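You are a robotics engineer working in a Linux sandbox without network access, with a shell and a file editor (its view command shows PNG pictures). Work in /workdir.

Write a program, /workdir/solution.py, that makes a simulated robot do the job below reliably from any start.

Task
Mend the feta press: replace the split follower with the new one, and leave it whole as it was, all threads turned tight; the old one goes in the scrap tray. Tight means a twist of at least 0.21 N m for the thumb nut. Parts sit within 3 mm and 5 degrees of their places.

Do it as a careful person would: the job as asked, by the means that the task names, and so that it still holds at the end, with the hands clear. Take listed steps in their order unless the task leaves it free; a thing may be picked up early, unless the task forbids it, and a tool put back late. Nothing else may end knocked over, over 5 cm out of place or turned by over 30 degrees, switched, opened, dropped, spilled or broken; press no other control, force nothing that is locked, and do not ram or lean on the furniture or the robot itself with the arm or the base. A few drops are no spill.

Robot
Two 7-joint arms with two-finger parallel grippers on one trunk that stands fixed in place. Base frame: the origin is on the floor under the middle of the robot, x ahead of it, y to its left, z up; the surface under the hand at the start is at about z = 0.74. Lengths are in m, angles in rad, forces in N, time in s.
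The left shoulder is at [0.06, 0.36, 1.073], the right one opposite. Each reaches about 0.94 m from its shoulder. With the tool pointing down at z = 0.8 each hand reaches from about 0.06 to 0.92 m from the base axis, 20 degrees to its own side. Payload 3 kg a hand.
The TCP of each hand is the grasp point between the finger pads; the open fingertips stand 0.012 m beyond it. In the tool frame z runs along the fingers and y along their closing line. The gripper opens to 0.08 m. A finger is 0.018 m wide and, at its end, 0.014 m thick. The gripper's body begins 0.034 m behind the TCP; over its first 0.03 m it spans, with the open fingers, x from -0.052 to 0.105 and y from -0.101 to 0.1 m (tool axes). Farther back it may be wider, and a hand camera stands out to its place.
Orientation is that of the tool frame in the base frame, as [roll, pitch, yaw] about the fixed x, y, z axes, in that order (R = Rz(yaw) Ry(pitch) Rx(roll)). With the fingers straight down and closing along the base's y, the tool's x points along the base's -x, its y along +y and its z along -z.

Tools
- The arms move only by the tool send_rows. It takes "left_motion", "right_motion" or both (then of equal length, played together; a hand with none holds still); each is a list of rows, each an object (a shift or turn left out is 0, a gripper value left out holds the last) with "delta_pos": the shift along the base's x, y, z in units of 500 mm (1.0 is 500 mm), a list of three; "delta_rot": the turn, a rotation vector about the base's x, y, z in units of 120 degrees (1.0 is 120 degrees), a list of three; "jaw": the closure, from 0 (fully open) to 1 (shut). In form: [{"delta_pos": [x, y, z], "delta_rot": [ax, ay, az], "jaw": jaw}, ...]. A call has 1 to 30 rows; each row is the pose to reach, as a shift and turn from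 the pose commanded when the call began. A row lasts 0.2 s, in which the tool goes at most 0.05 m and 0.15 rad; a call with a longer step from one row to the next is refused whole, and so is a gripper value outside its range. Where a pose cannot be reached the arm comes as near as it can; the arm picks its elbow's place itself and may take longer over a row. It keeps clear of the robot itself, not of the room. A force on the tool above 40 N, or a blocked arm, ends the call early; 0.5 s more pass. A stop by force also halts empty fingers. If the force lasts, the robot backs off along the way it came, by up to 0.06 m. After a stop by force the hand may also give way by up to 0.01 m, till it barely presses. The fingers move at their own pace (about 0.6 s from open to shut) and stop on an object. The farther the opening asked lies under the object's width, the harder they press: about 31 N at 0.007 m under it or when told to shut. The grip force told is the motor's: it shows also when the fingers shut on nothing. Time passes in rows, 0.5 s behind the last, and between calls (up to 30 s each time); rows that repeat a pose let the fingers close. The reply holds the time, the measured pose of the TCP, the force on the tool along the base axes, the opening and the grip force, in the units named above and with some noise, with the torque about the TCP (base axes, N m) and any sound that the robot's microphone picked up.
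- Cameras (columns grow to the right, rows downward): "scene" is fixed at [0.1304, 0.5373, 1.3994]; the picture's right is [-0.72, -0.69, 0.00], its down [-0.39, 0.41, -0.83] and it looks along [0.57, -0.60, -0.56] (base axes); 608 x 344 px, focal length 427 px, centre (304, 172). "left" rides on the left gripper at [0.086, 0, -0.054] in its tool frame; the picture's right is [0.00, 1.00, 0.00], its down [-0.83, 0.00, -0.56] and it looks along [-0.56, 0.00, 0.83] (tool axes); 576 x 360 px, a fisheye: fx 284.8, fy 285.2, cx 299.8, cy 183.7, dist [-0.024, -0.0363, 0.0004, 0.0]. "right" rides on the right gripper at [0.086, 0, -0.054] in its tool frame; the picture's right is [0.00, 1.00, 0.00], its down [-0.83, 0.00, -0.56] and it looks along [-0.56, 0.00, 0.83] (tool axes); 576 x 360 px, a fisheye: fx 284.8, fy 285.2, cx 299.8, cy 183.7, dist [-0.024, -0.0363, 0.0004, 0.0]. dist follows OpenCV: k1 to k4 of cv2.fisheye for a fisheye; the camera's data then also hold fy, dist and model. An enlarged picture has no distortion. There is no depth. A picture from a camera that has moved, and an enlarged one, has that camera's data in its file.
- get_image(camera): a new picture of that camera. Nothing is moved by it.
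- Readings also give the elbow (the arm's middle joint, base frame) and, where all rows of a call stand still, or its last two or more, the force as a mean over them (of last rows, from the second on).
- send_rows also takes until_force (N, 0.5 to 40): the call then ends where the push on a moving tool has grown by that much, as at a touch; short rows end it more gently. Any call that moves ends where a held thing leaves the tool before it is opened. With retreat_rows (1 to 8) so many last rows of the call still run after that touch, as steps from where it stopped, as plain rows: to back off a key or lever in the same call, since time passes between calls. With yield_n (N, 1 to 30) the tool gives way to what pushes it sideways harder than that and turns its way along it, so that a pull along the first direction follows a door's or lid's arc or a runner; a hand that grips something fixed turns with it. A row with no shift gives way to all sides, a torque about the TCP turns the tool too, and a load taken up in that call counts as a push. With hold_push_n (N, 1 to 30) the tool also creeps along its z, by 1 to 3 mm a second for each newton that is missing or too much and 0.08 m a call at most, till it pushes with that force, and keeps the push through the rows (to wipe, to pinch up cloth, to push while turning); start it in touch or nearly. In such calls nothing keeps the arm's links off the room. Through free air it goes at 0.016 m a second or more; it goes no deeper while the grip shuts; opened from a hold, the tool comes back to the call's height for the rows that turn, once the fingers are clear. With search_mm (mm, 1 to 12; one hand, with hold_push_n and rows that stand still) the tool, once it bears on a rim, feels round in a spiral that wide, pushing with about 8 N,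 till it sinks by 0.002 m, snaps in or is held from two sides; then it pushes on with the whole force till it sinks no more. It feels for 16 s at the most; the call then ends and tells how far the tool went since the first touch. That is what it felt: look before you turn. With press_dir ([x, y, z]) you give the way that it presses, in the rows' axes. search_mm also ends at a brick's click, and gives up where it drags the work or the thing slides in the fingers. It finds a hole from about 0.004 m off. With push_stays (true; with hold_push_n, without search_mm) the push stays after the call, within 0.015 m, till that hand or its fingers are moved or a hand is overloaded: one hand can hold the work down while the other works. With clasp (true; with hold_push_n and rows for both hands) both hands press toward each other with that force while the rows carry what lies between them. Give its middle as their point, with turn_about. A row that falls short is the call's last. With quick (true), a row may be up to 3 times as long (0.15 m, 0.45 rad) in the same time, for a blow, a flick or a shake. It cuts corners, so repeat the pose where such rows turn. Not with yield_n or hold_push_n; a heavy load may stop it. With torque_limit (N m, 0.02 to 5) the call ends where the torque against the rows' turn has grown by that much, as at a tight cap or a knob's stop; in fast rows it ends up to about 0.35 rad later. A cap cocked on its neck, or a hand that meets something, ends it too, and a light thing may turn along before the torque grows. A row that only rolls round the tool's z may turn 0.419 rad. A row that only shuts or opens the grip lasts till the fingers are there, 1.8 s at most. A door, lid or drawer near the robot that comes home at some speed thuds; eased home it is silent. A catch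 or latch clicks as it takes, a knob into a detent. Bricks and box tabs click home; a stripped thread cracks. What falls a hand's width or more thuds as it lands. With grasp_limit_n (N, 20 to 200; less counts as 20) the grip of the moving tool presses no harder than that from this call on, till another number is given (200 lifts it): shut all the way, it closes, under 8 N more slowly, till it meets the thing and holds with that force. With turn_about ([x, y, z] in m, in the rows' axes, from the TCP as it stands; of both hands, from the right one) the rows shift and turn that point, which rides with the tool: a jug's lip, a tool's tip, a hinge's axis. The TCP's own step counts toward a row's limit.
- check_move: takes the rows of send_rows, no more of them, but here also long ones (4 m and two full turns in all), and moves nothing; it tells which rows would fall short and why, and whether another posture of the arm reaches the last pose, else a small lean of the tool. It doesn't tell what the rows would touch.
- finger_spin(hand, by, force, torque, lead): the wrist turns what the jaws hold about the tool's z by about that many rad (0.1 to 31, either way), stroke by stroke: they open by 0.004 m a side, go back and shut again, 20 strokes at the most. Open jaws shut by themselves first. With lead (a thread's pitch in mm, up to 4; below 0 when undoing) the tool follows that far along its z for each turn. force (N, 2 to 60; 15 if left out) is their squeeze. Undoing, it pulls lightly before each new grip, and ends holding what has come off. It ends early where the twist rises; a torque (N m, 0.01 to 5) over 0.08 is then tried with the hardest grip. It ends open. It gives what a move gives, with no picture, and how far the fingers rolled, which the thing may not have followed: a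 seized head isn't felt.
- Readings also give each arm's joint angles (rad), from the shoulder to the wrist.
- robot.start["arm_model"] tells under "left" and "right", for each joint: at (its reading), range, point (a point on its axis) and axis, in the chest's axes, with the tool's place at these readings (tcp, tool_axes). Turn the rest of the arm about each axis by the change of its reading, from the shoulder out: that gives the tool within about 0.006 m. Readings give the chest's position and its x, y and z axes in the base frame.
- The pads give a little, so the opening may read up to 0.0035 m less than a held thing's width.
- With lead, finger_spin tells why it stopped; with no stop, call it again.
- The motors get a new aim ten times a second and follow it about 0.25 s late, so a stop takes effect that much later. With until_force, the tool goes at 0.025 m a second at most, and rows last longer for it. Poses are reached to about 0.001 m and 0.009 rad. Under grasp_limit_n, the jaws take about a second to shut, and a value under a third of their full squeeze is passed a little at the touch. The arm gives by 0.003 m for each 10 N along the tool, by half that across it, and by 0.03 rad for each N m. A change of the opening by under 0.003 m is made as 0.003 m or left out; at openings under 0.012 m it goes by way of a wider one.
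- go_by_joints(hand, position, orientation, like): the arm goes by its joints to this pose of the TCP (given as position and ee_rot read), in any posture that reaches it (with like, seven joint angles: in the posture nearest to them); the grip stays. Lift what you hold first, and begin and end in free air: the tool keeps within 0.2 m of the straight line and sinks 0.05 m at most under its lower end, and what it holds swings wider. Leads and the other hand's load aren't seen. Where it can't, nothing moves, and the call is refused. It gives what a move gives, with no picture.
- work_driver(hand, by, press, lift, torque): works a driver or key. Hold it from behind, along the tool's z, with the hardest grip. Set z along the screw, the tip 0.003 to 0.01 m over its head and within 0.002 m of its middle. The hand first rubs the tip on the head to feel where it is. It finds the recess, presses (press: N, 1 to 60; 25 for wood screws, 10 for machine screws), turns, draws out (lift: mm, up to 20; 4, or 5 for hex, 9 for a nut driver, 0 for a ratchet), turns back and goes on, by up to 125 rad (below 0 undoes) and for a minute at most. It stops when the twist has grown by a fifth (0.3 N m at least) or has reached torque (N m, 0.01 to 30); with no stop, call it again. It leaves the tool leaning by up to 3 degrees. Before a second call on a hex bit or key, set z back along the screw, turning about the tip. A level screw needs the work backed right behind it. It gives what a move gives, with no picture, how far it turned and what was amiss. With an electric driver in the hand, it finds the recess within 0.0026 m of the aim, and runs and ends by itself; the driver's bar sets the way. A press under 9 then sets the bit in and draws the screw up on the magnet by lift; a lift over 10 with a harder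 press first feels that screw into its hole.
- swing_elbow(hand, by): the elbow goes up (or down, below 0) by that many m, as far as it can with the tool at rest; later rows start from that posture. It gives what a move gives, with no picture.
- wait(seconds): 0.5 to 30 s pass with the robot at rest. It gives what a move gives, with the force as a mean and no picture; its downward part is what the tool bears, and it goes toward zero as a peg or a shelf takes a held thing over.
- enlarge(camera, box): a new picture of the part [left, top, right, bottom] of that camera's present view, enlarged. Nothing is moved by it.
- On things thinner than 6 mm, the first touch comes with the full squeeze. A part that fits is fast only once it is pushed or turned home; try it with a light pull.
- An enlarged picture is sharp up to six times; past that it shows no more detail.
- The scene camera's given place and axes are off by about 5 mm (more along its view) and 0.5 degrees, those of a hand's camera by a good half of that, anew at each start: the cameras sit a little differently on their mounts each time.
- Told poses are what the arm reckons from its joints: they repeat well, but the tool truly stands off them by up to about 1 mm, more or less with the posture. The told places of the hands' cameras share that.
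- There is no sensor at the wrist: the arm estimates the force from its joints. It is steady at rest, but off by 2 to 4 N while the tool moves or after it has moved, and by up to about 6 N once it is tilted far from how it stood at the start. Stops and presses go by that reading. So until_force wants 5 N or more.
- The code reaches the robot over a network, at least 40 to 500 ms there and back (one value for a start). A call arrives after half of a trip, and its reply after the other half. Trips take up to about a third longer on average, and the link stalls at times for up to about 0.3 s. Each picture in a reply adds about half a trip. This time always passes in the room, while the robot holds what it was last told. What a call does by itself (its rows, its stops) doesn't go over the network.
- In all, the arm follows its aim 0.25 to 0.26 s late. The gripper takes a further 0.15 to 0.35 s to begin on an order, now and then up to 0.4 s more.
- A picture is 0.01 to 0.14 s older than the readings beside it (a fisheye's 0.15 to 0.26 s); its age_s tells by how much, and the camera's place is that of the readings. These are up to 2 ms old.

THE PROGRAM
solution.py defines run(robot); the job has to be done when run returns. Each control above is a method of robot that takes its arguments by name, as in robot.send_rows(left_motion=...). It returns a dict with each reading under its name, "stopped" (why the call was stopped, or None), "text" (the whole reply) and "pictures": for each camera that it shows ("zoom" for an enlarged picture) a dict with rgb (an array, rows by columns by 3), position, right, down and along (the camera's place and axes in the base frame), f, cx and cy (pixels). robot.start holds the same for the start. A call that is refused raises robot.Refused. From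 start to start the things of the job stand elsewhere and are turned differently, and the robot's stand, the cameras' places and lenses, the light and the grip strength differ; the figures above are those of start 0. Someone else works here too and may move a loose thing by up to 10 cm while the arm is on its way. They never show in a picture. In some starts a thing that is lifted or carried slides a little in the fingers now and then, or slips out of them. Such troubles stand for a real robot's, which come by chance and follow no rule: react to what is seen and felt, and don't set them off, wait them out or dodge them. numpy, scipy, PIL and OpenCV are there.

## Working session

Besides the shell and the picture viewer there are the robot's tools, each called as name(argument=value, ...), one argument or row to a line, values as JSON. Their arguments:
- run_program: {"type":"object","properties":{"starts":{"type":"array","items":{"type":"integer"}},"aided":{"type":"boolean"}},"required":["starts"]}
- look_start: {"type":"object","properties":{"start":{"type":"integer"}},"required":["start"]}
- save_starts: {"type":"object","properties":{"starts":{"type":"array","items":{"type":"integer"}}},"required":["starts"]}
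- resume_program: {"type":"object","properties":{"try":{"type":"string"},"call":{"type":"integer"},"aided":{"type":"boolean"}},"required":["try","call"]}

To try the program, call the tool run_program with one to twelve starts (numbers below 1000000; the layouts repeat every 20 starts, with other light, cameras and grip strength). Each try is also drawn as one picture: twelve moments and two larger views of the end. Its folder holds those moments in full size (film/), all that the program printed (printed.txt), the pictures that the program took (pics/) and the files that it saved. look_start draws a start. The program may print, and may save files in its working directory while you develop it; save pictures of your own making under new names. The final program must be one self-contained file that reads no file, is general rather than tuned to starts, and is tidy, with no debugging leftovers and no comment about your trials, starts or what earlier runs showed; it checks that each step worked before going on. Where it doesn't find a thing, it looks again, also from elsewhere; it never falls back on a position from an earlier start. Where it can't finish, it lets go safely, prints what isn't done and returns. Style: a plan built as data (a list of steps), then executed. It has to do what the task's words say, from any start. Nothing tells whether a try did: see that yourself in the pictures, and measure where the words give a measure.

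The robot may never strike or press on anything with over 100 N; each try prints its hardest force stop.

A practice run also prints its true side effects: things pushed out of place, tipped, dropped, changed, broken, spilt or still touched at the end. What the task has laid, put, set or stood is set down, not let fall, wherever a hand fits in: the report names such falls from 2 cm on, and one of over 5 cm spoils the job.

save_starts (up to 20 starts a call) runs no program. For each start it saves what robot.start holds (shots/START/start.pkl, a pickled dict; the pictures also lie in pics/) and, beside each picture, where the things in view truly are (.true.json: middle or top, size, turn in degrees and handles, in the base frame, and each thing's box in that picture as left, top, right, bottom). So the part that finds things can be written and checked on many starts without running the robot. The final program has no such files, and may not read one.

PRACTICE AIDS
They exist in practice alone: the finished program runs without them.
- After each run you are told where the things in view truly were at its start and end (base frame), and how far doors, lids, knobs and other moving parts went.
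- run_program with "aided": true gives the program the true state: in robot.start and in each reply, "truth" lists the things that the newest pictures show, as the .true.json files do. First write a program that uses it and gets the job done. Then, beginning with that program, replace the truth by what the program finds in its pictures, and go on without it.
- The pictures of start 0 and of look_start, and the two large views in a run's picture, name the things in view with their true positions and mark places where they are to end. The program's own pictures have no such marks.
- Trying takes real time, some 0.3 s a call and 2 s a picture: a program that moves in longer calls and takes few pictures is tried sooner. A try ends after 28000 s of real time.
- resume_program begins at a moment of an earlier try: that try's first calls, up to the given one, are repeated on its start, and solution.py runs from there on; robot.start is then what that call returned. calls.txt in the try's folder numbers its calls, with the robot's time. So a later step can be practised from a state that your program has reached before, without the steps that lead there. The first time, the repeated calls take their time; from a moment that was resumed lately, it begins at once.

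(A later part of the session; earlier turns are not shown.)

```bash
cd /workdir; ls runs/010_start12 | head -30; for f in $(find runs -name log.txt | xargs grep -l "left the"); do echo $f; grep -n -B22 -A8 "left the" $f | cut -c1-240 | head -70; done; grep -h HEARD $(find runs -name log.txt) | sort | uniq -c | head -20
```

```text
001_l_seek_board.jpg
001_l_seek_board.pkl
002_l_board.jpg
003_l_seek_press.jpg
003_l_seek_press.pkl
004_l_press.jpg
005_l_seek_scrap_tray.jpg
005_l_seek_scrap_tray.pkl
006_l_scrap_tray.jpg
006_l_scrap_tray.pkl
007_r_seek_new_follower.jpg
007_r_seek_new_follower.pkl
008_r_new_follower.jpg
009_r_right_nut.jpg
010_r_right_nut.jpg
011_r_right_nut.jpg
012_r_right_nut.jpg
013_r_right_nut.jpg
014_r_right_nut.jpg
015_r_right_nut.jpg
016_r_right_nut.jpg
017_r_press.jpg
018_l_left_nut.jpg
019_l_left_nut.jpg
020_l_left_nut.jpg
021_l_left_nut.jpg
022_l_left_nut.jpg
023_l_left_nut.jpg
024_l_left_nut.jpg
025_l_press.jpg
runs/010_start5/log.txt
116- 194.1 STEP set_aside left nut
117- 199.8   #110 l n22 o51 [569.8, 39.1, 957.3] y-0.30 e [-0.6, 0.2, -0.6] F [0.7, 1.8, 0.1] Tz 0.02 w51.1 j7 0.34 
118- 201.7   #111 l n6  [570.5, 38.8, 957.5] y0.40 e [0.1, -0.1, -0.8] F [0.3, 1.0, -1.1] Tz 0.03 w51.1 j7 1.02 
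119- 201.7  GAUGE 041_l_left_nut OK 0.75 [570.7, 39.1, 902.1] d [0.1, 0.3, -0.1] yaw 16.6 tilt 0.5  TRUE d[1.7, -0.8, 0.1] tilt 0
120- 204.7   #113 l n10  [570.8, 39.0, 915.5] y0.40 e [-0.0, -0.2, -0.6] F [0.2, -0.9, 0.6] Tz 0.0 w51.1 j7 1.03 
121- 204.7  GAUGE 042_l_left_nut OK 0.76 [569.8, 39.1, 902.2] d [-0.9, -0.1, 0.1] yaw 16.6 tilt 0.8  TRUE d[0.9, -0.9, 0.2] tilt 0
122- 206.1   #115 l n2  [569.5, 38.9, 915.7] y0.40 e [-0.5, -0.3, -0.5] F [0.5, 0.1, 1.0] Tz -0.07 w51.1 j7 1.03 
123- 207.9   #116 l n0 o0 [569.5, 39.2, 915.6] y0.40 e [-0.5, 0.0, -0.6] F [0.1, 1.1, 0.6] Tz -0.09 w30.6 j7 1.03 
124- 209.4   #117 l n4  [570.1, 39.6, 928.3] y0.40 e [0.1, 0.4, -0.7] F [0.3, 1.0, 0.5] Tz -0.07 w30.6 j7 1.02 
125- 210.6   #118 l n3  [569.8, 39.7, 943.7] y0.40 e [-0.2, 0.5, -0.3] F [0.3, 0.9, -0.4] Tz 0.01 w30.6 j7 1.02 
126- 210.6  GAUGE 043_l_left_stud FAIL 0.32 [558.3, 29.2, 907.0] d [-0.8, -3.4, 0.0] yaw 16.6 tilt 0.0  
127- 214.7   #120 l n15  [570.0, 39.7, 915.5] y0.40 e [0.0, 0.5, -0.7] F [1.0, 3.8, 0.0] Tz 0.01 w29.5 j7 1.02 
128- 215.9   #121 l n0 o47 [570.2, 39.0, 915.9] y0.40 e [0.2, -0.2, -0.3] F [0.2, -0.7, 0.6] Tz 0.13 w47.5 j7 1.03 
129- 217.4   #122 l n4  [569.8, 39.1, 957.9] y0.40 e [-0.2, -0.1, -0.3] F [1.1, 0.3, -0.2] Tz -0.08 w47.5 j7 1.02 
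130- 219.1   #123 l n4 o51 [570.5, 39.7, 958.1] y0.00 e [0.1, -0.2, -0.0] F [-0.7, -0.5, 0.3] Tz -0.07 w51.5 j7 0.62 
131- 219.1  GAUGE 044_l_left_nut OK 0.81 [569.6, 39.2, 902.9] d [-0.6, -0.6, 0.8] yaw 16.3 tilt 0.7  TRUE d[0.7, -0.8, 0.9] tilt 0
132- 222.1   #125 l n10  [570.1, 39.2, 916.9] y0.00 e [0.3, 0.0, -0.0] F [1.0, -0.5, 0.8] Tz 0.03 w51.5 j7 0.64 
133- 222.1  GAUGE 045_l_left_nut OK 0.77 [569.6, 39.4, 902.4] d [-0.1, 0.3, -0.5] yaw 16.3 tilt 0.7  TRUE d[0.7, -0.5, 0.4] tilt 0
134- 223.5   #127 l n2  [569.7, 39.6, 916.5] y0.00 e [-0.1, 0.1, 0.1] F [0.5, -0.1, 0.5] Tz -0.07 w51.5 j7 0.64 
135- 226.4   #128 l n9 o43 [570.0, 39.9, 915.7] y2.85 e [0.2, 0.4, -0.7] F [-0.1, -0.9, 0.4] Tz 0.16 w43.6 j7 -2.56 
136- 226.4  GAUGE 046_l_left_nut OK 0.80 [569.9, 39.0, 902.2] d [0.4, -0.4, -0.2] yaw 16.3 tilt 0.7  TRUE d[0.9, -0.9, 0.2] tilt 0
137- 227.8   #130 l n2  [569.6, 39.4, 916.1] y2.85 e [-0.2, 0.3, -0.1] F [0.9, 0.1, -0.2] Tz 0.04 w43.6 j7 -2.56 
138: 231.6   #131 l n10 o0 [573.3, 42.1, 917.3] y0.59 e [0.0, 0.0, 0.0] F [2.0, 0.5, -0.9] Tz 0.05 w0.0 j7 1.20 STOP stopped in row 11 (left hand): the held thing left the tool; the commanded pose is now the measured one
139- 235.0   #132 l n10 o43 [571.6, 41.5, 918.0] y2.89 e [-1.7, -0.6, 0.7] F [0.1, 1.1, 0.9] Tz -0.06 w43.2 j7 -2.55 
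140- 235.0  GAUGE 047_l_left_nut FAIL 0.23 [559.2, 27.4, 901.7] d [-10.8, -11.6, -0.4] yaw 16.2 tilt 0.3  TRUE d[34.1, -31.5, -0.3] tilt 0
141- 236.5   #134 l n2  [572.7, 41.4, 955.4] y2.89 e [-0.6, -0.7, 0.4] F [1.1, 0.9, 0.1] Tz -0.13 w43.2 j7 -2.59 
142- 241.5   #135 l n22  [525.3, -30.6, 1007.7] y-0.41 e [-1.5, -1.1, -0.1] F [0.4, 0.3, -0.1] Tz 0.01 w43.2 j7 0.38 
143- 243.0   #136 l n4  [519.3, -40.3, 1015.1] y0.00 e [-1.2, -1.0, 0.1] F [0.5, 0.9, -0.7] Tz -0.01 w43.2 j7 0.79 
144- 243.0  GAUGE 049_l_press OK 0.73 [527.6, -18.9, 749.0] d [0.3, -0.0, 0.0] yaw 2.0 tilt 0.0  TRUE d[-0.4, -2.9, 0.0] tilt 0
145- 243.0  SEEK 048_l_seek_press True [527.6, -18.9, 749.0] cpu 7.5
146- 243.0  GAUGE 050_l_left_nut OK 0.86 [525.5, 56.0, 902.6] d [0.5, 0.0, 0.4] yaw 2.0 tilt 0.5  TRUE d[0.6, -2.9, 0.6] tilt 0
runs/010_start6/log.txt
205- 331.9   #194 r n2 o51 [574.5, -7.4, 958.7] y-0.00 e [-0.1, -0.0, 0.5] F [0.0, -0.7, 0.1] Tz -0.17 w51.2 j7 0.82 
206- 331.9  GAUGE 061_r_right_nut OK 0.82 [574.4, -7.3, 902.8] d [-0.0, 0.0, 0.5] yaw -2.6 tilt 0.6  TRUE d[-1.5, -0.3, 0.8] tilt 0
207- 334.9   #196 r n10  [574.0, -7.1, 916.7] y-0.00 e [-0.5, 0.3, -0.1] F [-0.6, 0.3, 0.9] Tz 0.12 w51.2 j7 0.86 
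208- 334.9  GAUGE 062_r_right_nut OK 0.79 [574.7, -7.4, 902.5] d [0.3, -0.1, -0.3] yaw -2.6 tilt 0.5  TRUE d[-1.2, -0.4, 0.5] tilt 0
209- 336.2   #198 r n2  [574.1, -7.1, 916.9] y-0.00 e [-0.8, 0.3, 0.4] F [-0.8, 0.3, 1.1] Tz 0.1 w51.2 j7 0.86 
210- 337.3   #199 r n2  [575.1, -7.2, 916.3] y-0.00 e [0.2, 0.2, -0.2] F [-1.6, -0.3, 0.0] Tz 0.03 w51.2 j7 0.86 
211- 338.5   #200 r n0 o0 [575.1, -7.3, 916.3] y-0.00 e [0.2, 0.1, -0.2] F [-1.2, 0.3, 0.0] Tz 0.06 w29.4 j7 0.86 
212- 339.9   #201 r n4  [575.1, -7.2, 928.7] y-0.00 e [0.2, 0.2, -0.3] F [-0.1, 0.1, -1.6] Tz -0.2 w29.4 j7 0.85 
213- 341.2   #202 r n3  [575.1, -7.5, 943.8] y-0.00 e [0.2, -0.1, -0.2] F [0.7, 0.6, -1.7] Tz -0.09 w29.4 j7 0.84 
214- 341.2  GAUGE 063_r_right_stud nothing
215- 345.0   #204 r n15  [575.0, -7.5, 916.2] y-0.00 e [0.1, -0.1, -0.3] F [0.5, 0.4, 0.3] Tz -0.05 w29.4 j7 0.86 
216- 346.3   #205 r n0 o47 [575.0, -7.5, 916.2] y-0.00 e [0.1, -0.1, -0.3] F [0.6, 0.2, -0.1] Tz -0.05 w47.3 j7 0.86 
217- 347.7   #206 r n4  [574.8, -7.0, 958.2] y-0.00 e [-0.1, 0.4, -0.3] F [1.0, 0.0, -0.5] Tz 0.09 w47.3 j7 0.83 
218- 348.9   #207 r n2 o51 [574.7, -7.0, 958.1] y0.00 e [-0.1, 0.5, -0.3] F [1.0, -0.2, -0.2] Tz 0.1 w51.2 j7 0.83 
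219- 348.9  GAUGE 064_r_right_nut OK 0.83 [575.0, -7.5, 902.7] d [0.3, 0.0, 0.3] yaw -2.5 tilt 0.6  TRUE d[-1.0, -0.6, 0.7] tilt 0
220- 351.9   #209 r n10  [575.5, -8.0, 916.5] y0.00 e [0.4, -0.4, -0.2] F [-0.1, 0.9, 0.5] Tz 0.14 w51.2 j7 0.86 
221- 351.9  GAUGE 065_r_right_nut OK 0.81 [574.8, -7.7, 902.5] d [-0.2, -0.2, -0.2] yaw -2.5 tilt 0.4  TRUE d[-1.2, -0.7, 0.5] tilt 0
222- 353.3   #211 r n2  [575.5, -7.9, 916.4] y0.00 e [0.7, -0.3, -0.1] F [0.0, 1.0, 0.5] Tz 0.13 w51.2 j7 0.86 
223- 354.3   #212 r n2  [575.2, -7.6, 916.3] y0.00 e [0.4, 0.0, -0.2] F [0.2, 1.6, 0.2] Tz 0.08 w51.2 j7 0.87 
224- 355.8   #213 r n1 o43 [575.5, -7.7, 916.2] y-0.35 e [0.7, -0.1, -0.3] F [-0.8, 0.1, -0.2] Tz 0.15 w43.4 j7 1.19 
225- 355.8  GAUGE 066_r_right_nut OK 0.78 [574.1, -7.0, 902.8] d [-0.7, 0.7, 0.3] yaw -2.5 tilt 0.7  TRUE d[-1.8, -0.1, 0.8] tilt 0
226- 357.2   #215 r n2  [574.5, -6.8, 916.1] y-0.35 e [0.3, 0.3, -0.7] F [0.4, 1.2, 0.0] Tz 0.15 w43.4 j7 1.18 
227: 360.2   #216 r n10 o0 [578.3, -9.8, 917.4] y2.45 e [0.0, 0.0, 0.0] F [3.5, -0.5, -0.8] Tz 0.15 w0.0 j7 -1.38 STOP stopped in row 9 (right hand): the held thing left the tool; the commanded pose is now the measured one
228- 361.3   #217 r n2  [576.9, -9.0, 955.3] y2.45 e [-1.4, 0.8, 0.3] F [-0.1, -0.4, -0.7] Tz 0.07 w0.0 j7 -1.40 
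229- 366.5   #218 r n19 o51 [573.2, -6.8, 959.0] y0.00 e [-1.0, 0.3, 0.2] F [-0.5, 0.0, 0.5] Tz 0.04 w51.0 j7 0.84 
230- 366.5  GAUGE 067_r_right_nut OK 0.74 [559.4, 7.2, 903.7] d [-14.7, 14.2, 0.9] yaw -2.5 tilt 1.2  TRUE d[-2.5, 0.2, 1.7] tilt 0
231- 368.1   #220 r n2 o51 [558.0, 7.5, 960.1] y0.00 e [-1.7, 0.4, 0.4] F [0.9, 1.3, -0.4] Tz 0.14 w51.0 j7 0.87 
232- 368.1  GAUGE 068_r_right_nut OK 0.84 [560.3, 6.9, 902.8] d [0.9, -0.2, -0.9] yaw -2.5 tilt 0.6  TRUE d[-1.6, -0.1, 0.8] tilt 0
233- 371.1   #222 r n10  [558.8, 7.1, 917.0] y0.00 e [-1.6, 0.2, 0.2] F [-0.6, 0.0, 0.5] Tz 0.11 w51.0 j7 0.92 
234- 371.1  GAUGE 069_r_right_nut OK 0.81 [559.9, 7.4, 902.7] d [-0.4, 0.4, -0.2] yaw -2.5 tilt 0.5  TRUE d[-2.0, 0.4, 0.7] tilt 0
235- 372.5   #224 r n2  [558.4, 7.9, 917.2] y0.00 e [-1.6, 0.5, 0.5] F [-1.3, -0.6, 0.5] Tz 0.1 w51.0 j7 0.92 
236- 373.5   #225 r n2  [559.7, 7.6, 916.1] y0.00 e [-0.3, 0.2, -0.6] F [-0.1, 0.7, -0.2] Tz 0.04 w51.0 j7 0.91 
237- 374.8   #226 r n1 o43 [559.9, 7.5, 917.0] y-0.31 e [-0.1, 0.1, 0.3] F [0.7, -0.7, 0.5] Tz -0.12 w42.9 j7 1.19 
238- 374.8  GAUGE 070_r_right_nut OK 0.78 [559.5, 7.9, 902.8] d [-0.5, 0.5, 0.1] yaw -2.5 tilt 0.7  TRUE d[-2.4, 0.8, 0.8] tilt 0
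239- 376.1   #228 r n2  [559.7, 7.7, 916.9] y-0.31 e [0.1, -0.1, 0.1] F [0.7, -0.7, 0.6] Tz -0.12 w42.9 j7 1.19 
240- 380.1   #229 r n10 o0 [561.1, 2.7, 918.1] y-2.59 e [0.0, 0.0, 0.0] F [-0.2, -10.5, 3.5] Tz -0.08 w29.1 j7 -2.49 STOP the hand fell short of its aim
241: 381.0   #230 r n2  [559.4, 7.5, 953.9] y-2.59 e [0.0, 0.0, 0.0] F [0.3, 0.9, -0.2] Tz 0.01 w0.0 j7 -2.50 STOP stopped in row 2 (right hand): the held thing left the tool; the commanded pose is now the measured one
242: 381.0 TROUBLE Trouble('the right hand was stopped: stopped in row 2 (right hand): the held thing left the tool; the commanded pose is now the measured one') 
243- 381.0 STEP recover
244- 383.8   #232 r n2 o43 [559.5, 7.8, 955.3] y-2.59 e [0.1, 0.3, 0.3] F [0.8, 0.3, -0.6] Tz 0.02 w42.6 j7 -2.50 
245- 383.8 STEP set_aside right nut
246- 388.8   #233 r n22  [445.4, -372.6, 1033.2] y0.68 e [-0.4, 0.8, 0.8] F [0.1, 2.2, -0.4] Tz -0.08 w42.6 j7 -0.22 
247- 390.7   #234 r n6  [420.3, -459.8, 1050.0] y0.00 e [0.3, 0.2, 0.0] F [0.2, 1.2, 0.5] Tz 0.06 w42.6 j7 0.22 
248- 394.3   #235 l n14 o51 [559.0, 7.2, 957.9] y0.00 e [-0.6, -0.6, -0.9] F [-0.3, 1.7, -2.4] Tz -0.05 w51.2 j7 0.81 
249- 394.3  GAUGE 071_l_right_nut OK 0.83 [572.5, 5.6, 903.2] d [13.1, -2.2, 0.4] yaw -2.5 tilt 0.4  TRUE d[-1.4, 0.6, 1.2] tilt 0
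250- 396.0   #237 l n2 o51 [572.5, 5.7, 958.7] y0.00 e [-0.1, 0.1, -0.5] F [-0.2, 1.6, -1.0] Tz -0.05 w51.2 j7 0.80 
runs/010_start12/log.txt
415- 678.3   #398 l n2  [613.2, 85.5, 944.7] y0.00 e [0.3, -0.2, -0.3] F [2.6, 2.6, 0.5] Tz -0.05 w20.9 j7 0.74 
416- 678.3  GAUGE 115_l_right_stud OK 0.73 [613.3, 86.0, 907.0] d [0.3, 0.4, 0.0] yaw 6.4 tilt 0.0  
417- 678.3  GAUGE 116_l_right_spacer OK 0.80 [613.3, 86.0, 929.7] d [-0.2, -0.0, 0.1] yaw 7.1 tilt 0.2 grip [-0.1, 0.5, 15.0] TRUE d[-0.7, 0.0, -0.3] tilt 0
418- 680.5   #401 l n2  [613.0, 85.5, 925.0] y0.00 e [-0.2, -0.1, 0.0] F [1.8, 1.7, 0.6] Tz -0.13 w20.9 j7 0.77 
419- 683.9   #402 l n13  [613.3, 85.5, 913.9] y0.00 e [0.1, -0.1, -0.1] F [0.6, 3.4, 1.4] Tz -0.12 w20.9 j7 0.78 
420- 686.9   #403 l n11  [613.4, 85.4, 887.0] y0.00 e [0.2, -0.2, 0.0] F [0.3, 3.3, 2.7] Tz -0.19 w20.9 j7 0.80 
421- 688.2   #404 l n0 o38 [613.4, 85.4, 887.1] y0.00 e [0.2, -0.2, 0.1] F [0.0, 3.3, 2.6] Tz -0.17 w38.2 j7 0.80 
422- 689.8   #405 l n4  [613.6, 85.6, 930.9] y0.00 e [0.4, 0.0, -0.1] F [0.1, 2.3, 0.6] Tz -0.18 w38.2 j7 0.76 
423- 689.8  GAUGE 117_l_right_spacer OK 0.80 [613.0, 87.1, 874.4] d [-0.5, 1.2, 2.4] yaw 7.3 tilt 0.1  TRUE d[-1.0, 0.1, -0.6] tilt 0
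424- 689.8 STEP put_on right nut
425- 691.5   #407 l n2  [613.0, 85.3, 954.5] y0.00 e [-0.2, -0.3, -0.5] F [1.1, 2.5, 0.7] Tz -0.15 w38.2 j7 0.73 
426- 694.5   #408 l n9 o51 [398.8, -95.5, 955.1] y0.00 e [-0.7, 0.4, 0.1] F [2.3, 3.8, 1.3] Tz -0.27 w51.1 j7 1.20 
427- 696.3   #409 l n5  [399.2, -96.2, 796.4] y0.00 e [-0.3, -0.3, -0.3] F [-0.4, 3.1, 0.9] Tz -0.21 w51.1 j7 1.42 
428- 696.3  GAUGE 118_l_right_nut OK 0.80 [399.3, -96.0, 740.6] d [0.1, 0.0, -0.1] yaw 7.2 tilt 0.7  TRUE d[-1.6, 0.0, 0.6] tilt 0
429- 699.6   #411 l n10  [399.7, -95.6, 754.2] y0.00 e [0.2, 0.3, -0.4] F [0.3, 1.2, 1.1] Tz -0.07 w51.1 j7 1.46 
430- 699.6  GAUGE 119_l_right_nut OK 0.77 [399.4, -95.8, 740.2] d [0.0, 0.1, -0.4] yaw 7.2 tilt 0.7  TRUE d[-1.5, 0.2, 0.2] tilt 0
431- 701.3   #413 l n2  [399.8, -95.5, 754.3] y0.00 e [0.3, 0.3, 0.1] F [0.3, 1.2, 1.0] Tz -0.07 w51.1 j7 1.46 
432- 703.2   #414 l n0 o0 [399.8, -95.5, 754.4] y0.00 e [0.3, 0.3, 0.2] F [0.3, 1.7, 1.0] Tz -0.12 w30.2 j7 1.46 
433- 704.6   #415 l n3  [399.5, -95.1, 768.7] y0.00 e [-0.0, 0.7, -0.5] F [0.5, 1.4, 0.2] Tz -0.52 w30.2 j7 1.44 
434- 704.6  GAUGE 120_l_right_nut OK 0.73 [399.2, -94.7, 754.1] d [0.2, 0.4, -0.4] yaw 7.2 tilt 0.5 grip [0.3, 0.4, 14.6] TRUE d[-1.7, 0.4, 0.1] tilt 0
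435- 707.1   #417 l n6  [399.4, -96.2, 956.4] y0.00 e [-0.1, -0.4, -0.6] F [1.2, 2.6, 0.7] Tz -0.27 w30.2 j7 1.19 
436- 707.1    HEARD ['heard: thud']
437: 709.0   #418 l n9  [555.2, 36.8, 957.2] y-0.00 e [0.0, 0.0, 0.0] F [0.2, 1.4, 1.9] Tz -0.28 w0.0 j7 0.83 STOP stopped in row 6 (left hand): the held thing left the tool; the commanded pose is now the measured one
438: 709.0 TROUBLE Trouble('the left hand was stopped: stopped in row 6 (left hand): the held thing left the tool; the commanded pose is now the measured one') 
439- 709.0 STEP recover
440- 712.3   #420 l n2 o43 [555.2, 36.8, 957.1] y-0.00 e [0.0, 0.0, -0.1] F [0.2, 1.9, 1.9] Tz -0.19 w42.5 j7 0.84 
441- 712.3 STEP put_on right nut
442- 714.9   #421 l n7 o51 [555.7, 37.1, 954.6] y0.70 e [0.4, 0.2, -0.4] F [-0.4, 2.7, 1.6] Tz -0.32 w51.5 j7 1.48 
443- 716.7   #422 l n5  [555.4, 37.0, 819.2] y0.70 e [0.0, 0.0, 0.0] F [-0.3, 4.0, 6.8] Tz -0.22 w51.5 j7 1.64 STOP stopped in row 5 (left hand): the force on the tool passed its limit at 40 N (the readings are from after the stop); the com
444- 716.7 TROUBLE Trouble('the left hand was stopped: stopped in row 5 (left hand): the force on the tool passed its limit at 40 N (the readings are from after the stop); the commanded pose is now the measured one') 
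445- 716.7 STEP recover
446- 719.9   #424 l n5 o52 [555.5, 37.3, 953.9] y0.70 e [0.1, 0.3, -1.1] F [-0.3, 1.3, 0.0] Tz -0.32 w51.5 j7 1.47 
      1  707.1    HEARD ['heard: thud']
```

```bash
cd /workdir; for d in runs/009* runs/010*; do echo "== $d"; grep -iE "slip|slid|moved|trouble|someone|fell|fall|drop" $d/printed.txt | cut -c1-260 | head -8; done; ls runs/010_start12/*.txt; grep -c STEP runs/0{09,10}*/log.txt runs/0{09,10}*/*/log.txt 2>/dev/null
```

```text
== runs/009_start1
== runs/009_start12
== runs/009_start15
== runs/009_start18
== runs/009_start2
== runs/009_start3
== runs/010_start12
Trouble: the left hand was stopped: stopped in row 6 (left hand): the held thing left the tool; the commanded pose is now the measured one
Trouble: the left hand was stopped: stopped in row 5 (left hand): the force on the tool passed its limit at 40 N (the readings are from after the stop); the commanded pose is now the measured one
Trouble: the left hand was stopped: stopped in row 6 (left hand): the force on the tool passed its limit at 40 N (the readings are from after the stop); the commanded pose is now the measured one
Trouble: the left hand was stopped: stopped in row 6 (left hand): the force on the tool passed its limit at 40 N (the readings are from after the stop); the commanded pose is now the measured one
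== runs/010_start15
Trouble: the left nut has been moved
Trouble: the right hand was stopped: the hand fell short of its aim
Trouble: the right hand was stopped: the hand fell short of its aim
Trouble: the right hand was stopped: the hand fell short of its aim
== runs/010_start18
Trouble: the right nut has been moved
Trouble: the right nut was not found
Trouble: the right nut was not found
Trouble: the right hand was stopped: stopped in row 4 (right hand): the force on the tool passed its limit at 40 N (the readings are from after the stop); the commanded pose is now the measured one
== runs/010_start2
Trouble: the left nut has been moved
Trouble: the left nut does not get tight
Trouble: the left nut does not get tight
Trouble: the right nut does not get tight
Trouble: the right nut does not get tight
Trouble: the right nut does not get tight
Trouble: the right nut does not get tight
== runs/010_start4
Trouble: the right hand was stopped: the hand fell short of its aim
Trouble: the right hand was stopped: the hand fell short of its aim
Trouble: the right hand was stopped: the hand fell short of its aim
Trouble: the right hand was stopped: the hand fell short of its aim
== runs/010_start5
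Trouble: the left nut has been moved
== runs/010_start6
Trouble: the right nut has been moved
Trouble: the right hand was stopped: stopped in row 2 (right hand): the held thing left the tool; the commanded pose is now the measured one
Trouble: the left hand was stopped: the hand fell short of its aim
Trouble: the right nut was not found
Trouble: the right nut was not found
== runs/010_start7
Trouble: the right nut was not found
Trouble: the right nut was not found
Trouble: the right nut was not found
Trouble: the right nut was not found
runs/010_start12/calls.txt
runs/010_start12/log.txt
runs/010_start12/printed.txt
runs/010_start12/log.txt:24
runs/010_start15/log.txt:13
runs/010_start18/log.txt:15
runs/010_start2/log.txt:35
runs/010_start4/log.txt:15
runs/010_start5/log.txt:24
runs/010_start6/log.txt:17
runs/010_start7/log.txt:15
```

```bash
cd /workdir; for s in 1 15; do echo "== $s"; awk '{print}' runs/011_start$s/log.txt | sed -n '30,95p' | sed -E 's/ F \[.*//' | cut -c1-110 | awk 'NR<=14 || NR%1==0' | head -48; done
```

```text
== 1
undo t54 aim -179.8 hand 180.0 nut 22.0 rel 23 w29.3 g 29.0 T [-0.05, 0.23, 0.29]
open t56 aim -179.8 hand -179.6 nut 23.0 rel 22 w43.2 g 0.1 T [0.11, 0.26, 0.25]
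grip t58 aim -179.8 hand -179.6 nut 23.0 rel 22 w29.3 g 33.2 T [0.13, 0.26, 0.25]
do t60 aim 173.3 hand 173.5 nut 16.0 rel 22 w29.3 g 32.8 T [0.05, 0.32, -0.06]
do t61 aim 166.5 hand 166.6 nut 9.0 rel 23 w29.3 g 33.3 T [0.03, 0.19, 0.03]
do t62 aim 159.6 hand 159.6 nut 2.0 rel 23 w29.3 g 33.1 T [0.21, 0.05, 0.05]
do t64 aim 152.7 hand 152.9 nut -5.0 rel 23 w29.3 g 33.0 T [0.11, 0.39, 0.03]
do t65 aim 145.8 hand 146.0 nut -12.0 rel 23 w29.3 g 33.0 T [0.11, 0.11, 0.05]
do t67 aim 139.0 hand 139.1 nut -19.0 rel 23 w29.3 g 33.1 T [0.17, 0.18, 0.0]
do t68 aim 132.1 hand 132.3 nut -25.0 rel 22 w29.3 g 33.4 T [0.1, 0.15, 0.01]
do t70 aim 125.2 hand 125.1 nut -32.0 rel 22 w29.3 g 32.9 T [0.1, 0.21, 0.1]
do t72 aim 118.3 hand 118.2 nut -39.0 rel 22 w29.3 g 33.1 T [0.09, 0.21, -0.13]
do t73 aim 111.5 hand 111.3 nut -46.0 rel 22 w29.3 g 32.9 T [0.01, 0.08, 0.04]
do t75 aim 109.2 hand 109.4 nut -48.0 rel 22 w29.3 g 33.3 T [0.05, 0.06, -0.07]
do t76 aim 106.9 hand 107.1 nut -50.0 rel 22 w29.3 g 32.7 T [0.13, 0.06, -0.03]
do t78 aim 104.6 hand 104.8 nut -53.0 rel 23 w29.3 g 33.0 T [0.04, 0.23, 0.11]
do t79 aim 102.3 hand 102.4 nut -55.0 rel 22 w29.3 g 33.1 T [0.09, 0.14, 0.04]
do t81 aim 100.0 hand 100.3 nut -57.0 rel 22 w29.3 g 33.1 T [0.18, 0.22, 0.15]
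do t82 aim 97.7 hand 97.7 nut -60.0 rel 23 w29.3 g 32.8 T [0.04, 0.22, 0.0]
do t84 aim 95.4 hand 95.6 nut -62.0 rel 23 w29.3 g 33.1 T [-0.1, 0.27, -0.09]
do t85 aim 93.1 hand 93.5 nut -64.0 rel 23 w29.3 g 32.8 T [0.03, 0.2, 0.16]
do t86 aim 90.8 hand 91.0 nut -67.0 rel 23 w29.3 g 33.1 T [0.06, 0.27, 0.18]
do t88 aim 88.5 hand 89.0 nut -69.0 rel 23 w29.3 g 33.0 T [0.1, 0.27, 0.19]
do t89 aim 86.2 hand 86.7 nut -71.0 rel 23 w29.3 g 32.7 T [0.13, 0.36, 0.27]
do t91 aim 83.9 hand 84.4 nut -73.0 rel 22 w29.3 g 32.9 T [0.21, 0.37, 0.29]
do t92 aim 81.7 hand 82.2 nut -75.0 rel 22 w29.3 g 32.9 T [0.11, 0.23, 0.26]
do t94 aim 79.4 hand 80.1 nut -77.0 rel 22 w29.3 g 32.9 T [0.17, 0.02, 0.37]
do t95 aim 77.1 hand 77.5 nut -80.0 rel 23 w29.3 g 32.6 T [0.22, -0.04, 0.37]
do t96 aim 74.8 hand 75.3 nut -82.0 rel 22 w29.3 g 32.7 T [0.05, -0.01, 0.35]
do t98 aim 72.5 hand 73.2 nut -84.0 rel 22 w29.3 g 32.9 T [0.01, -0.01, 0.36]
do t99 aim 70.2 hand 70.9 nut -87.0 rel 23 w29.3 g 33.1 T [0.02, 0.08, 0.42]
do t101 aim 67.9 hand 68.6 nut -89.0 rel 23 w29.3 g 33.2 T [0.01, -0.08, 0.38]
do t102 aim 65.6 hand 67.0 nut -89.0 rel 21 w29.3 g 32.8 T [0.08, 0.09, 0.58]
do t104 aim 63.3 hand 64.6 nut -90.0 rel 20 w29.8 g 33.6 T [0.07, 0.09, 0.78]
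do t105 aim 61.0 hand 62.4 nut -90.0 rel 17 w30.0 g 32.8 T [-0.1, 0.14, 0.63]
do t107 aim 58.7 hand 59.8 nut -90.0 rel 15 w30.5 g 33.1 T [-0.01, 0.11, 0.5]
do t108 aim 56.4 hand 57.3 nut -90.0 rel 12 w30.7 g 32.5 T [0.04, 0.12, 0.47]
do t110 aim 54.2 hand 55.1 nut -90.0 rel 10 w31.0 g 33.2 T [-0.03, 0.21, 0.41]
do t111 aim 51.9 hand 52.7 nut -90.0 rel 8 w31.2 g 32.7 T [0.11, 0.12, 0.25]
do t112 aim 49.6 hand 50.2 nut -90.0 rel 5 w31.4 g 32.6 T [0.08, 0.16, 0.39]
do t114 aim 47.3 hand 48.1 nut -90.0 rel 3 w31.4 g 32.4 T [0.1, 0.09, 0.38]
do t115 aim 45.0 hand 45.8 nut -90.0 rel 1 w31.4 g 33.2 T [-0.07, 0.21, 0.25]
do t117 aim 42.7 hand 43.5 nut -90.0 rel 44 w31.4 g 33.5 T [0.12, 0.19, 0.19]
do t118 aim 40.4 hand 40.9 nut -90.0 rel 41 w31.4 g 33.4 T [-0.04, 0.34, 0.24]
do t120 aim 38.1 hand 38.6 nut -90.0 rel 39 w31.2 g 33.0 T [0.01, 0.38, 0.39]
do t121 aim 35.8 hand 36.3 nut -90.0 rel 36 w31.2 g 33.1 T [-0.01, 0.29, 0.32]
do t123 aim 33.5 hand 33.7 nut -90.0 rel 34 w30.7 g 33.0 T [0.11, 0.13, 0.36]
do t125 aim 31.2 hand 31.4 nut -90.0 rel 31 w30.5 g 33.2 T [0.05, 0.29, 0.15]
== 15
undo t37 aim -52.9 hand -52.8 nut 15.0 rel 22 w29.2 g 30.8 T [0.04, 0.0, 0.02]
open t39 aim -52.9 hand -52.8 nut 15.0 rel 22 w43.2 g 0.0 T [0.02, 0.01, 0.01]
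grip t41 aim -52.9 hand -52.8 nut 15.0 rel 22 w29.2 g 31.1 T [0.02, 0.02, 0.01]
do t42 aim -59.8 hand -59.7 nut 8.0 rel 22 w29.2 g 30.7 T [0.02, 0.13, -0.01]
do t42 aim -66.6 hand -66.7 nut 1.0 rel 22 w29.2 g 31.1 T [0.18, -0.03, -0.07]
do t43 aim -73.5 hand -73.5 nut -6.0 rel 22 w29.2 g 31.3 T [0.02, -0.16, -0.12]
do t44 aim -80.4 hand -80.4 nut -13.0 rel 23 w29.2 g 31.0 T [0.13, 0.04, -0.08]
do t45 aim -87.3 hand -87.1 nut -19.0 rel 22 w29.2 g 30.7 T [-0.12, -0.07, 0.0]
do t46 aim -94.1 hand -94.0 nut -26.0 rel 22 w29.2 g 30.9 T [0.1, -0.1, 0.09]
do t47 aim -101.0 hand -101.0 nut -33.0 rel 22 w29.2 g 31.1 T [-0.12, -0.11, 0.03]
do t48 aim -107.9 hand -107.7 nut -40.0 rel 22 w29.2 g 30.6 T [-0.04, 0.12, -0.01]
do t49 aim -114.8 hand -115.0 nut -47.0 rel 22 w29.2 g 30.6 T [0.07, 0.2, 0.04]
do t50 aim -121.6 hand -121.6 nut -54.0 rel 22 w29.2 g 31.0 T [0.13, 0.18, 0.13]
do t51 aim -123.9 hand -123.8 nut -56.0 rel 22 w29.2 g 30.9 T [0.11, 0.19, 0.1]
do t52 aim -126.2 hand -126.3 nut -59.0 rel 23 w29.2 g 30.9 T [0.07, 0.18, 0.08]
do t52 aim -128.5 hand -128.5 nut -61.0 rel 22 w29.2 g 31.0 T [-0.01, 0.2, 0.02]
do t53 aim -130.8 hand -130.9 nut -63.0 rel 22 w29.2 g 31.5 T [-0.11, -0.02, 0.06]
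do t54 aim -133.1 hand -133.0 nut -65.0 rel 22 w29.2 g 30.8 T [-0.04, 0.13, 0.05]
do t55 aim -135.4 hand -135.4 nut -68.0 rel 23 w29.2 g 30.5 T [-0.11, 0.18, 0.03]
do t56 aim -137.7 hand -137.8 nut -70.0 rel 22 w29.2 g 30.9 T [0.18, 0.35, -0.05]
do t57 aim -140.0 hand -139.8 nut -72.0 rel 22 w29.2 g 31.5 T [0.0, 0.35, 0.0]
do t58 aim -142.3 hand -142.0 nut -74.0 rel 22 w29.2 g 30.7 T [-0.11, 0.15, 0.0]
do t59 aim -144.6 hand -144.6 nut -77.0 rel 22 w29.2 g 31.1 T [-0.06, 0.27, 0.03]
do t60 aim -146.9 hand -146.7 nut -79.0 rel 22 w29.2 g 31.1 T [0.02, 0.06, 0.03]
do t60 aim -149.2 hand -149.1 nut -81.0 rel 22 w29.2 g 31.2 T [-0.11, 0.15, 0.04]
do t61 aim -151.4 hand -151.2 nut -84.0 rel 23 w29.2 g 30.7 T [0.16, -0.08, 0.01]
do t62 aim -153.7 hand -153.6 nut -86.0 rel 22 w29.2 g 31.0 T [0.18, 0.13, 0.1]
do t63 aim -156.0 hand -155.7 nut -88.0 rel 22 w29.2 g 30.9 T [-0.07, 0.13, 0.13]
do t64 aim -158.3 hand -157.9 nut -90.0 rel 22 w29.2 g 31.5 T [-0.08, 0.15, 0.23]
do t65 aim -160.6 hand -160.0 nut -92.0 rel 22 w29.2 g 30.9 T [-0.12, 0.07, 0.26]
do t66 aim -162.9 hand -162.4 nut -95.0 rel 23 w29.2 g 31.2 T [-0.2, -0.06, 0.26]
do t67 aim -165.2 hand -164.5 nut -97.0 rel 23 w29.2 g 31.0 T [-0.16, -0.04, 0.33]
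do t68 aim -167.5 hand -166.8 nut -99.0 rel 22 w29.2 g 30.6 T [-0.04, 0.0, 0.33]
do t69 aim -169.8 hand -169.2 nut -102.0 rel 23 w29.2 g 31.1 T [-0.04, 0.15, 0.31]
do t70 aim -172.1 hand -171.3 nut -104.0 rel 23 w29.2 g 31.1 T [0.01, 0.01, 0.24]
do t70 aim -174.4 hand -172.9 nut -104.0 rel 21 w29.2 g 30.9 T [0.08, 0.01, 0.69]
do t71 aim -176.7 hand -175.4 nut -104.0 rel 19 w29.9 g 31.2 T [0.06, 0.03, 0.67]
do t72 aim -178.9 hand -177.8 nut -104.0 rel 16 w30.3 g 31.1 T [-0.15, 0.13, 0.45]
do t73 aim 178.8 hand 179.6 nut -104.0 rel 14 w30.6 g 31.2 T [-0.02, 0.24, 0.49]
do t74 aim 176.5 hand 177.3 nut -104.0 rel 11 w30.9 g 31.5 T [-0.07, 0.26, 0.51]
do t75 aim 174.2 hand 175.2 nut -104.0 rel 9 w30.9 g 31.0 T [0.08, 0.2, 0.58]
do t76 aim 171.9 hand 172.9 nut -104.0 rel 7 w31.3 g 30.8 T [0.0, 0.1, 0.48]
do t77 aim 169.6 hand 170.4 nut -104.0 rel 4 w31.3 g 30.8 T [0.24, -0.02, 0.39]
do t78 aim 167.3 hand 168.0 nut -104.0 rel 2 w31.6 g 31.0 T [0.12, -0.12, 0.44]
do t78 aim 165.0 hand 165.8 nut -104.0 rel 45 w31.6 g 30.8 T [0.14, -0.14, 0.38]
do t79 aim 162.7 hand 163.4 nut -104.0 rel 42 w31.6 g 30.8 T [-0.01, -0.15, 0.37]
do t80 aim 160.4 hand 160.9 nut -104.0 rel 40 w31.3 g 30.7 T [-0.04, 0.12, 0.28]
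do t81 aim 158.1 hand 158.6 nut -104.0 rel 38 w31.3 g 31.1 T [0.1, 0.04, 0.29]
```

```bash
cd /workdir; for s in 12 2; do echo "== $s"; sed -n '30,72p' runs/011_start$s/log.txt | sed -E 's/ F \[.*//' | cut -c1-110 ; done; tail -30 runs/011_start2/printed.txt | cut -c1-200
```

```text
== 12
undo t54 aim -176.1 hand -176.1 nut 27.0 rel 22 w29.2 g 31.2 T [-0.06, -0.07, -0.37]
open t56 aim -176.1 hand -176.1 nut 27.0 rel 22 w43.2 g 0.0 T [0.12, 0.04, -0.13]
grip t58 aim -176.1 hand -176.1 nut 26.0 rel 23 w29.2 g 36.6 T [0.12, 0.04, -0.14]
do t59 aim 177.1 hand 177.1 nut 20.0 rel 22 w29.2 g 36.5 T [0.17, 0.23, -0.29]
do t61 aim 170.2 hand 170.5 nut 13.0 rel 23 w29.2 g 37.6 T [-0.04, -0.15, -0.21]
do t62 aim 163.3 hand 163.4 nut 6.0 rel 22 w29.2 g 36.9 T [-0.04, 0.0, -0.27]
do t63 aim 156.4 hand 156.5 nut -1.0 rel 22 w29.2 g 37.0 T [-0.1, 0.24, -0.26]
do t65 aim 149.6 hand 149.8 nut -8.0 rel 23 w29.2 g 37.2 T [0.11, 0.11, -0.26]
do t66 aim 142.7 hand 142.9 nut -14.0 rel 22 w29.2 g 37.0 T [-0.04, 0.09, -0.14]
do t68 aim 135.8 hand 135.7 nut -22.0 rel 23 w29.2 g 36.7 T [0.0, -0.1, -0.3]
do t69 aim 128.9 hand 129.0 nut -28.0 rel 22 w29.2 g 36.4 T [-0.03, -0.11, -0.28]
do t70 aim 122.1 hand 122.1 nut -35.0 rel 22 w29.2 g 37.5 T [0.01, -0.11, -0.3]
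do t72 aim 115.2 hand 115.4 nut -42.0 rel 22 w29.2 g 36.9 T [-0.18, -0.1, -0.17]
do t73 aim 112.9 hand 113.3 nut -44.0 rel 22 w29.2 g 37.5 T [-0.01, -0.15, -0.18]
do t74 aim 110.6 hand 110.8 nut -47.0 rel 23 w29.2 g 37.4 T [-0.02, -0.17, -0.21]
do t76 aim 108.3 hand 108.4 nut -49.0 rel 22 w29.2 g 37.2 T [-0.01, -0.06, -0.28]
do t77 aim 106.0 hand 106.1 nut -51.0 rel 22 w29.2 g 37.2 T [-0.16, -0.09, -0.24]
do t79 aim 103.7 hand 104.0 nut -53.0 rel 22 w29.2 g 37.3 T [0.15, -0.03, -0.29]
do t80 aim 101.4 hand 101.8 nut -56.0 rel 23 w29.2 g 37.0 T [0.19, -0.15, -0.24]
do t81 aim 99.1 hand 99.2 nut -58.0 rel 22 w29.2 g 36.7 T [-0.01, 0.07, -0.22]
do t83 aim 96.8 hand 97.2 nut -60.0 rel 22 w29.2 g 37.3 T [0.07, 0.02, -0.22]
do t84 aim 94.5 hand 94.7 nut -63.0 rel 23 w29.2 g 37.6 T [0.16, 0.08, -0.09]
do t86 aim 92.3 hand 92.6 nut -65.0 rel 23 w29.2 g 36.9 T [0.02, -0.01, -0.19]
do t87 aim 90.0 hand 90.4 nut -67.0 rel 22 w29.2 g 36.9 T [0.14, 0.07, -0.15]
do t88 aim 87.7 hand 88.2 nut -69.0 rel 22 w29.2 g 37.1 T [0.08, 0.16, -0.11]
do t90 aim 85.4 hand 86.0 nut -71.0 rel 22 w29.2 g 37.2 T [-0.07, 0.1, -0.24]
do t91 aim 83.1 hand 83.6 nut -74.0 rel 23 w29.2 g 37.2 T [-0.06, 0.05, 0.0]
do t92 aim 80.8 hand 81.3 nut -76.0 rel 22 w29.2 g 37.1 T [-0.06, 0.26, 0.08]
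do t94 aim 78.5 hand 78.9 nut -78.0 rel 22 w29.2 g 37.0 T [-0.27, 0.09, 0.1]
do t95 aim 76.2 hand 76.9 nut -80.0 rel 22 w29.2 g 37.1 T [-0.08, 0.11, 0.1]
do t96 aim 73.9 hand 74.5 nut -83.0 rel 22 w29.2 g 37.2 T [-0.03, 0.04, 0.12]
do t98 aim 71.6 hand 73.3 nut -83.0 rel 21 w29.2 g 37.1 T [-0.14, 0.15, 0.38]
do t99 aim 69.3 hand 70.8 nut -83.0 rel 19 w29.5 g 37.0 T [-0.12, 0.01, 0.32]
do t101 aim 67.0 hand 68.3 nut -83.0 rel 16 w30.2 g 37.0 T [0.13, -0.04, 0.41]
do t102 aim 64.8 hand 65.9 nut -83.0 rel 14 w30.6 g 37.4 T [-0.12, 0.0, 0.37]
do t103 aim 62.5 hand 63.4 nut -83.0 rel 11 w31.0 g 37.0 T [0.02, -0.12, 0.28]
do t105 aim 60.2 hand 61.3 nut -83.0 rel 9 w31.0 g 36.7 T [0.02, -0.08, 0.25]
do t106 aim 57.9 hand 59.0 nut -83.0 rel 7 w31.3 g 37.2 T [0.12, -0.03, 0.04]
do t108 aim 55.6 hand 56.5 nut -83.0 rel 4 w31.3 g 37.6 T [0.11, -0.14, 0.03]
do t109 aim 53.3 hand 54.0 nut -83.0 rel 2 w31.3 g 37.6 T [-0.12, -0.08, -0.09]
do t110 aim 51.0 hand 51.9 nut -83.0 rel 45 w31.3 g 37.5 T [0.08, -0.06, 0.14]
do t112 aim 48.7 hand 49.2 nut -83.0 rel 42 w31.3 g 36.7 T [-0.13, -0.15, -0.04]
do t113 aim 46.4 hand 47.0 nut -83.0 rel 40 w31.3 g 37.0 T [-0.06, -0.15, 0.0]
== 2
undo t44 aim 172.3 hand 172.0 nut 15.0 rel 22 w29.3 g 40.4 T [-0.15, 0.33, -0.25]
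open t46 aim 172.3 hand 172.4 nut 15.0 rel 22 w43.1 g 0.1 T [-0.03, 0.29, -0.24]
grip t48 aim 172.3 hand 172.4 nut 15.0 rel 22 w29.5 g 24.3 T [-0.04, 0.3, -0.24]
do t49 aim 165.4 hand 165.5 nut 8.0 rel 23 w29.5 g 23.9 T [-0.15, 0.08, -0.16]
do t50 aim 158.5 hand 158.7 nut 1.0 rel 23 w29.5 g 24.6 T [-0.13, 0.18, -0.12]
do t51 aim 151.7 hand 151.8 nut -6.0 rel 23 w29.5 g 24.3 T [-0.15, 0.24, -0.1]
do t52 aim 144.8 hand 144.7 nut -13.0 rel 23 w29.5 g 23.8 T [-0.13, 0.23, -0.31]
do t53 aim 137.9 hand 138.0 nut -19.0 rel 22 w29.5 g 23.9 T [0.2, 0.13, -0.24]
do t54 aim 131.0 hand 130.8 nut -26.0 rel 22 w29.5 g 24.2 T [0.15, 0.22, -0.15]
do t56 aim 124.2 hand 124.1 nut -33.0 rel 22 w29.5 g 23.7 T [-0.27, 0.09, -0.12]
do t56 aim 117.3 hand 117.3 nut -40.0 rel 22 w29.5 g 23.7 T [-0.04, 0.03, -0.12]
do t58 aim 110.4 hand 110.6 nut -47.0 rel 23 w29.5 g 23.8 T [-0.2, 0.2, -0.3]
do t59 aim 103.5 hand 103.5 nut -54.0 rel 22 w29.5 g 23.5 T [-0.08, -0.09, -0.26]
do t60 aim 101.3 hand 101.4 nut -56.0 rel 22 w29.5 g 24.4 T [-0.15, -0.01, -0.16]
do t61 aim 99.0 hand 99.0 nut -58.0 rel 22 w29.5 g 24.4 T [-0.19, 0.01, -0.32]
do t62 aim 96.7 hand 96.7 nut -61.0 rel 23 w29.5 g 23.5 T [-0.28, -0.02, -0.18]
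do t63 aim 94.4 hand 94.6 nut -63.0 rel 23 w29.5 g 24.1 T [-0.34, 0.03, -0.15]
do t64 aim 92.1 hand 92.1 nut -65.0 rel 22 w29.5 g 24.0 T [-0.22, 0.03, -0.17]
do t65 aim 89.8 hand 89.8 nut -67.0 rel 22 w29.5 g 23.7 T [-0.14, 0.13, 0.02]
do t66 aim 87.5 hand 87.6 nut -70.0 rel 23 w29.5 g 24.0 T [0.02, 0.28, -0.11]
do t68 aim 85.2 hand 85.4 nut -72.0 rel 22 w29.5 g 23.6 T [0.05, 0.19, -0.14]
do t70 aim 82.9 hand 83.0 nut -74.0 rel 22 w29.5 g 24.0 T [-0.14, 0.06, -0.09]
do t71 aim 80.6 hand 80.7 nut -77.0 rel 23 w29.5 g 23.9 T [0.08, 0.18, 0.01]
do t72 aim 78.3 hand 78.6 nut -79.0 rel 23 w29.5 g 24.0 T [-0.14, 0.3, 0.03]
do t74 aim 76.0 hand 76.3 nut -81.0 rel 22 w29.5 g 24.1 T [0.0, 0.16, 0.09]
do t75 aim 73.8 hand 74.0 nut -83.0 rel 22 w29.5 g 23.6 T [0.06, 0.19, 0.15]
do t76 aim 71.5 hand 72.1 nut -85.0 rel 22 w29.5 g 24.0 T [0.0, 0.25, 0.05]
do t77 aim 69.2 hand 69.6 nut -88.0 rel 23 w29.5 g 24.3 T [-0.15, 0.14, 0.12]
do t78 aim 66.9 hand 67.2 nut -90.0 rel 22 w29.5 g 23.7 T [-0.09, 0.04, 0.14]
do t79 aim 64.6 hand 65.2 nut -92.0 rel 22 w29.5 g 24.3 T [-0.19, 0.02, 0.08]
do t80 aim 62.3 hand 62.7 nut -94.0 rel 22 w29.5 g 24.0 T [-0.22, 0.08, 0.25]
do t81 aim 60.0 hand 60.9 nut -95.0 rel 21 w29.5 g 25.0 T [-0.21, -0.09, 0.39]
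do t82 aim 57.7 hand 58.3 nut -95.0 rel 18 w30.0 g 26.2 T [-0.09, 0.37, 0.27]
do t84 aim 55.4 hand 55.9 nut -95.0 rel 16 w30.2 g 24.7 T [-0.04, 0.04, 0.16]
do t85 aim 53.1 hand 53.7 nut -95.0 rel 14 w30.8 g 26.2 T [0.12, -0.14, 0.22]
do t86 aim 50.8 hand 51.7 nut -95.0 rel 12 w31.0 g 27.4 T [0.23, -0.08, 0.19]
do t88 aim 48.5 hand 49.1 nut -95.0 rel 9 w31.2 g 24.3 T [0.0, 0.03, 0.12]
do t89 aim 46.2 hand 46.7 nut -95.0 rel 7 w31.4 g 25.1 T [-0.08, -0.05, 0.18]
do t90 aim 44.0 hand 44.6 nut -95.0 rel 5 w31.5 g 25.9 T [-0.11, 0.03, 0.11]
do t91 aim 41.7 hand 41.9 nut -95.0 rel 2 w31.5 g 26.5 T [0.07, 0.09, 0.03]
do t92 aim 39.4 hand 39.6 nut -95.0 rel 45 w31.5 g 26.2 T [0.01, 0.28, 0.11]
do t93 aim 37.1 hand 37.3 nut -95.0 rel 42 w31.5 g 25.8 T [-0.21, 0.23, -0.15]
do t94 aim 34.8 hand 34.8 nut -95.0 rel 40 w31.4 g 25.6 T [-0.25, 0.14, -0.26]
```

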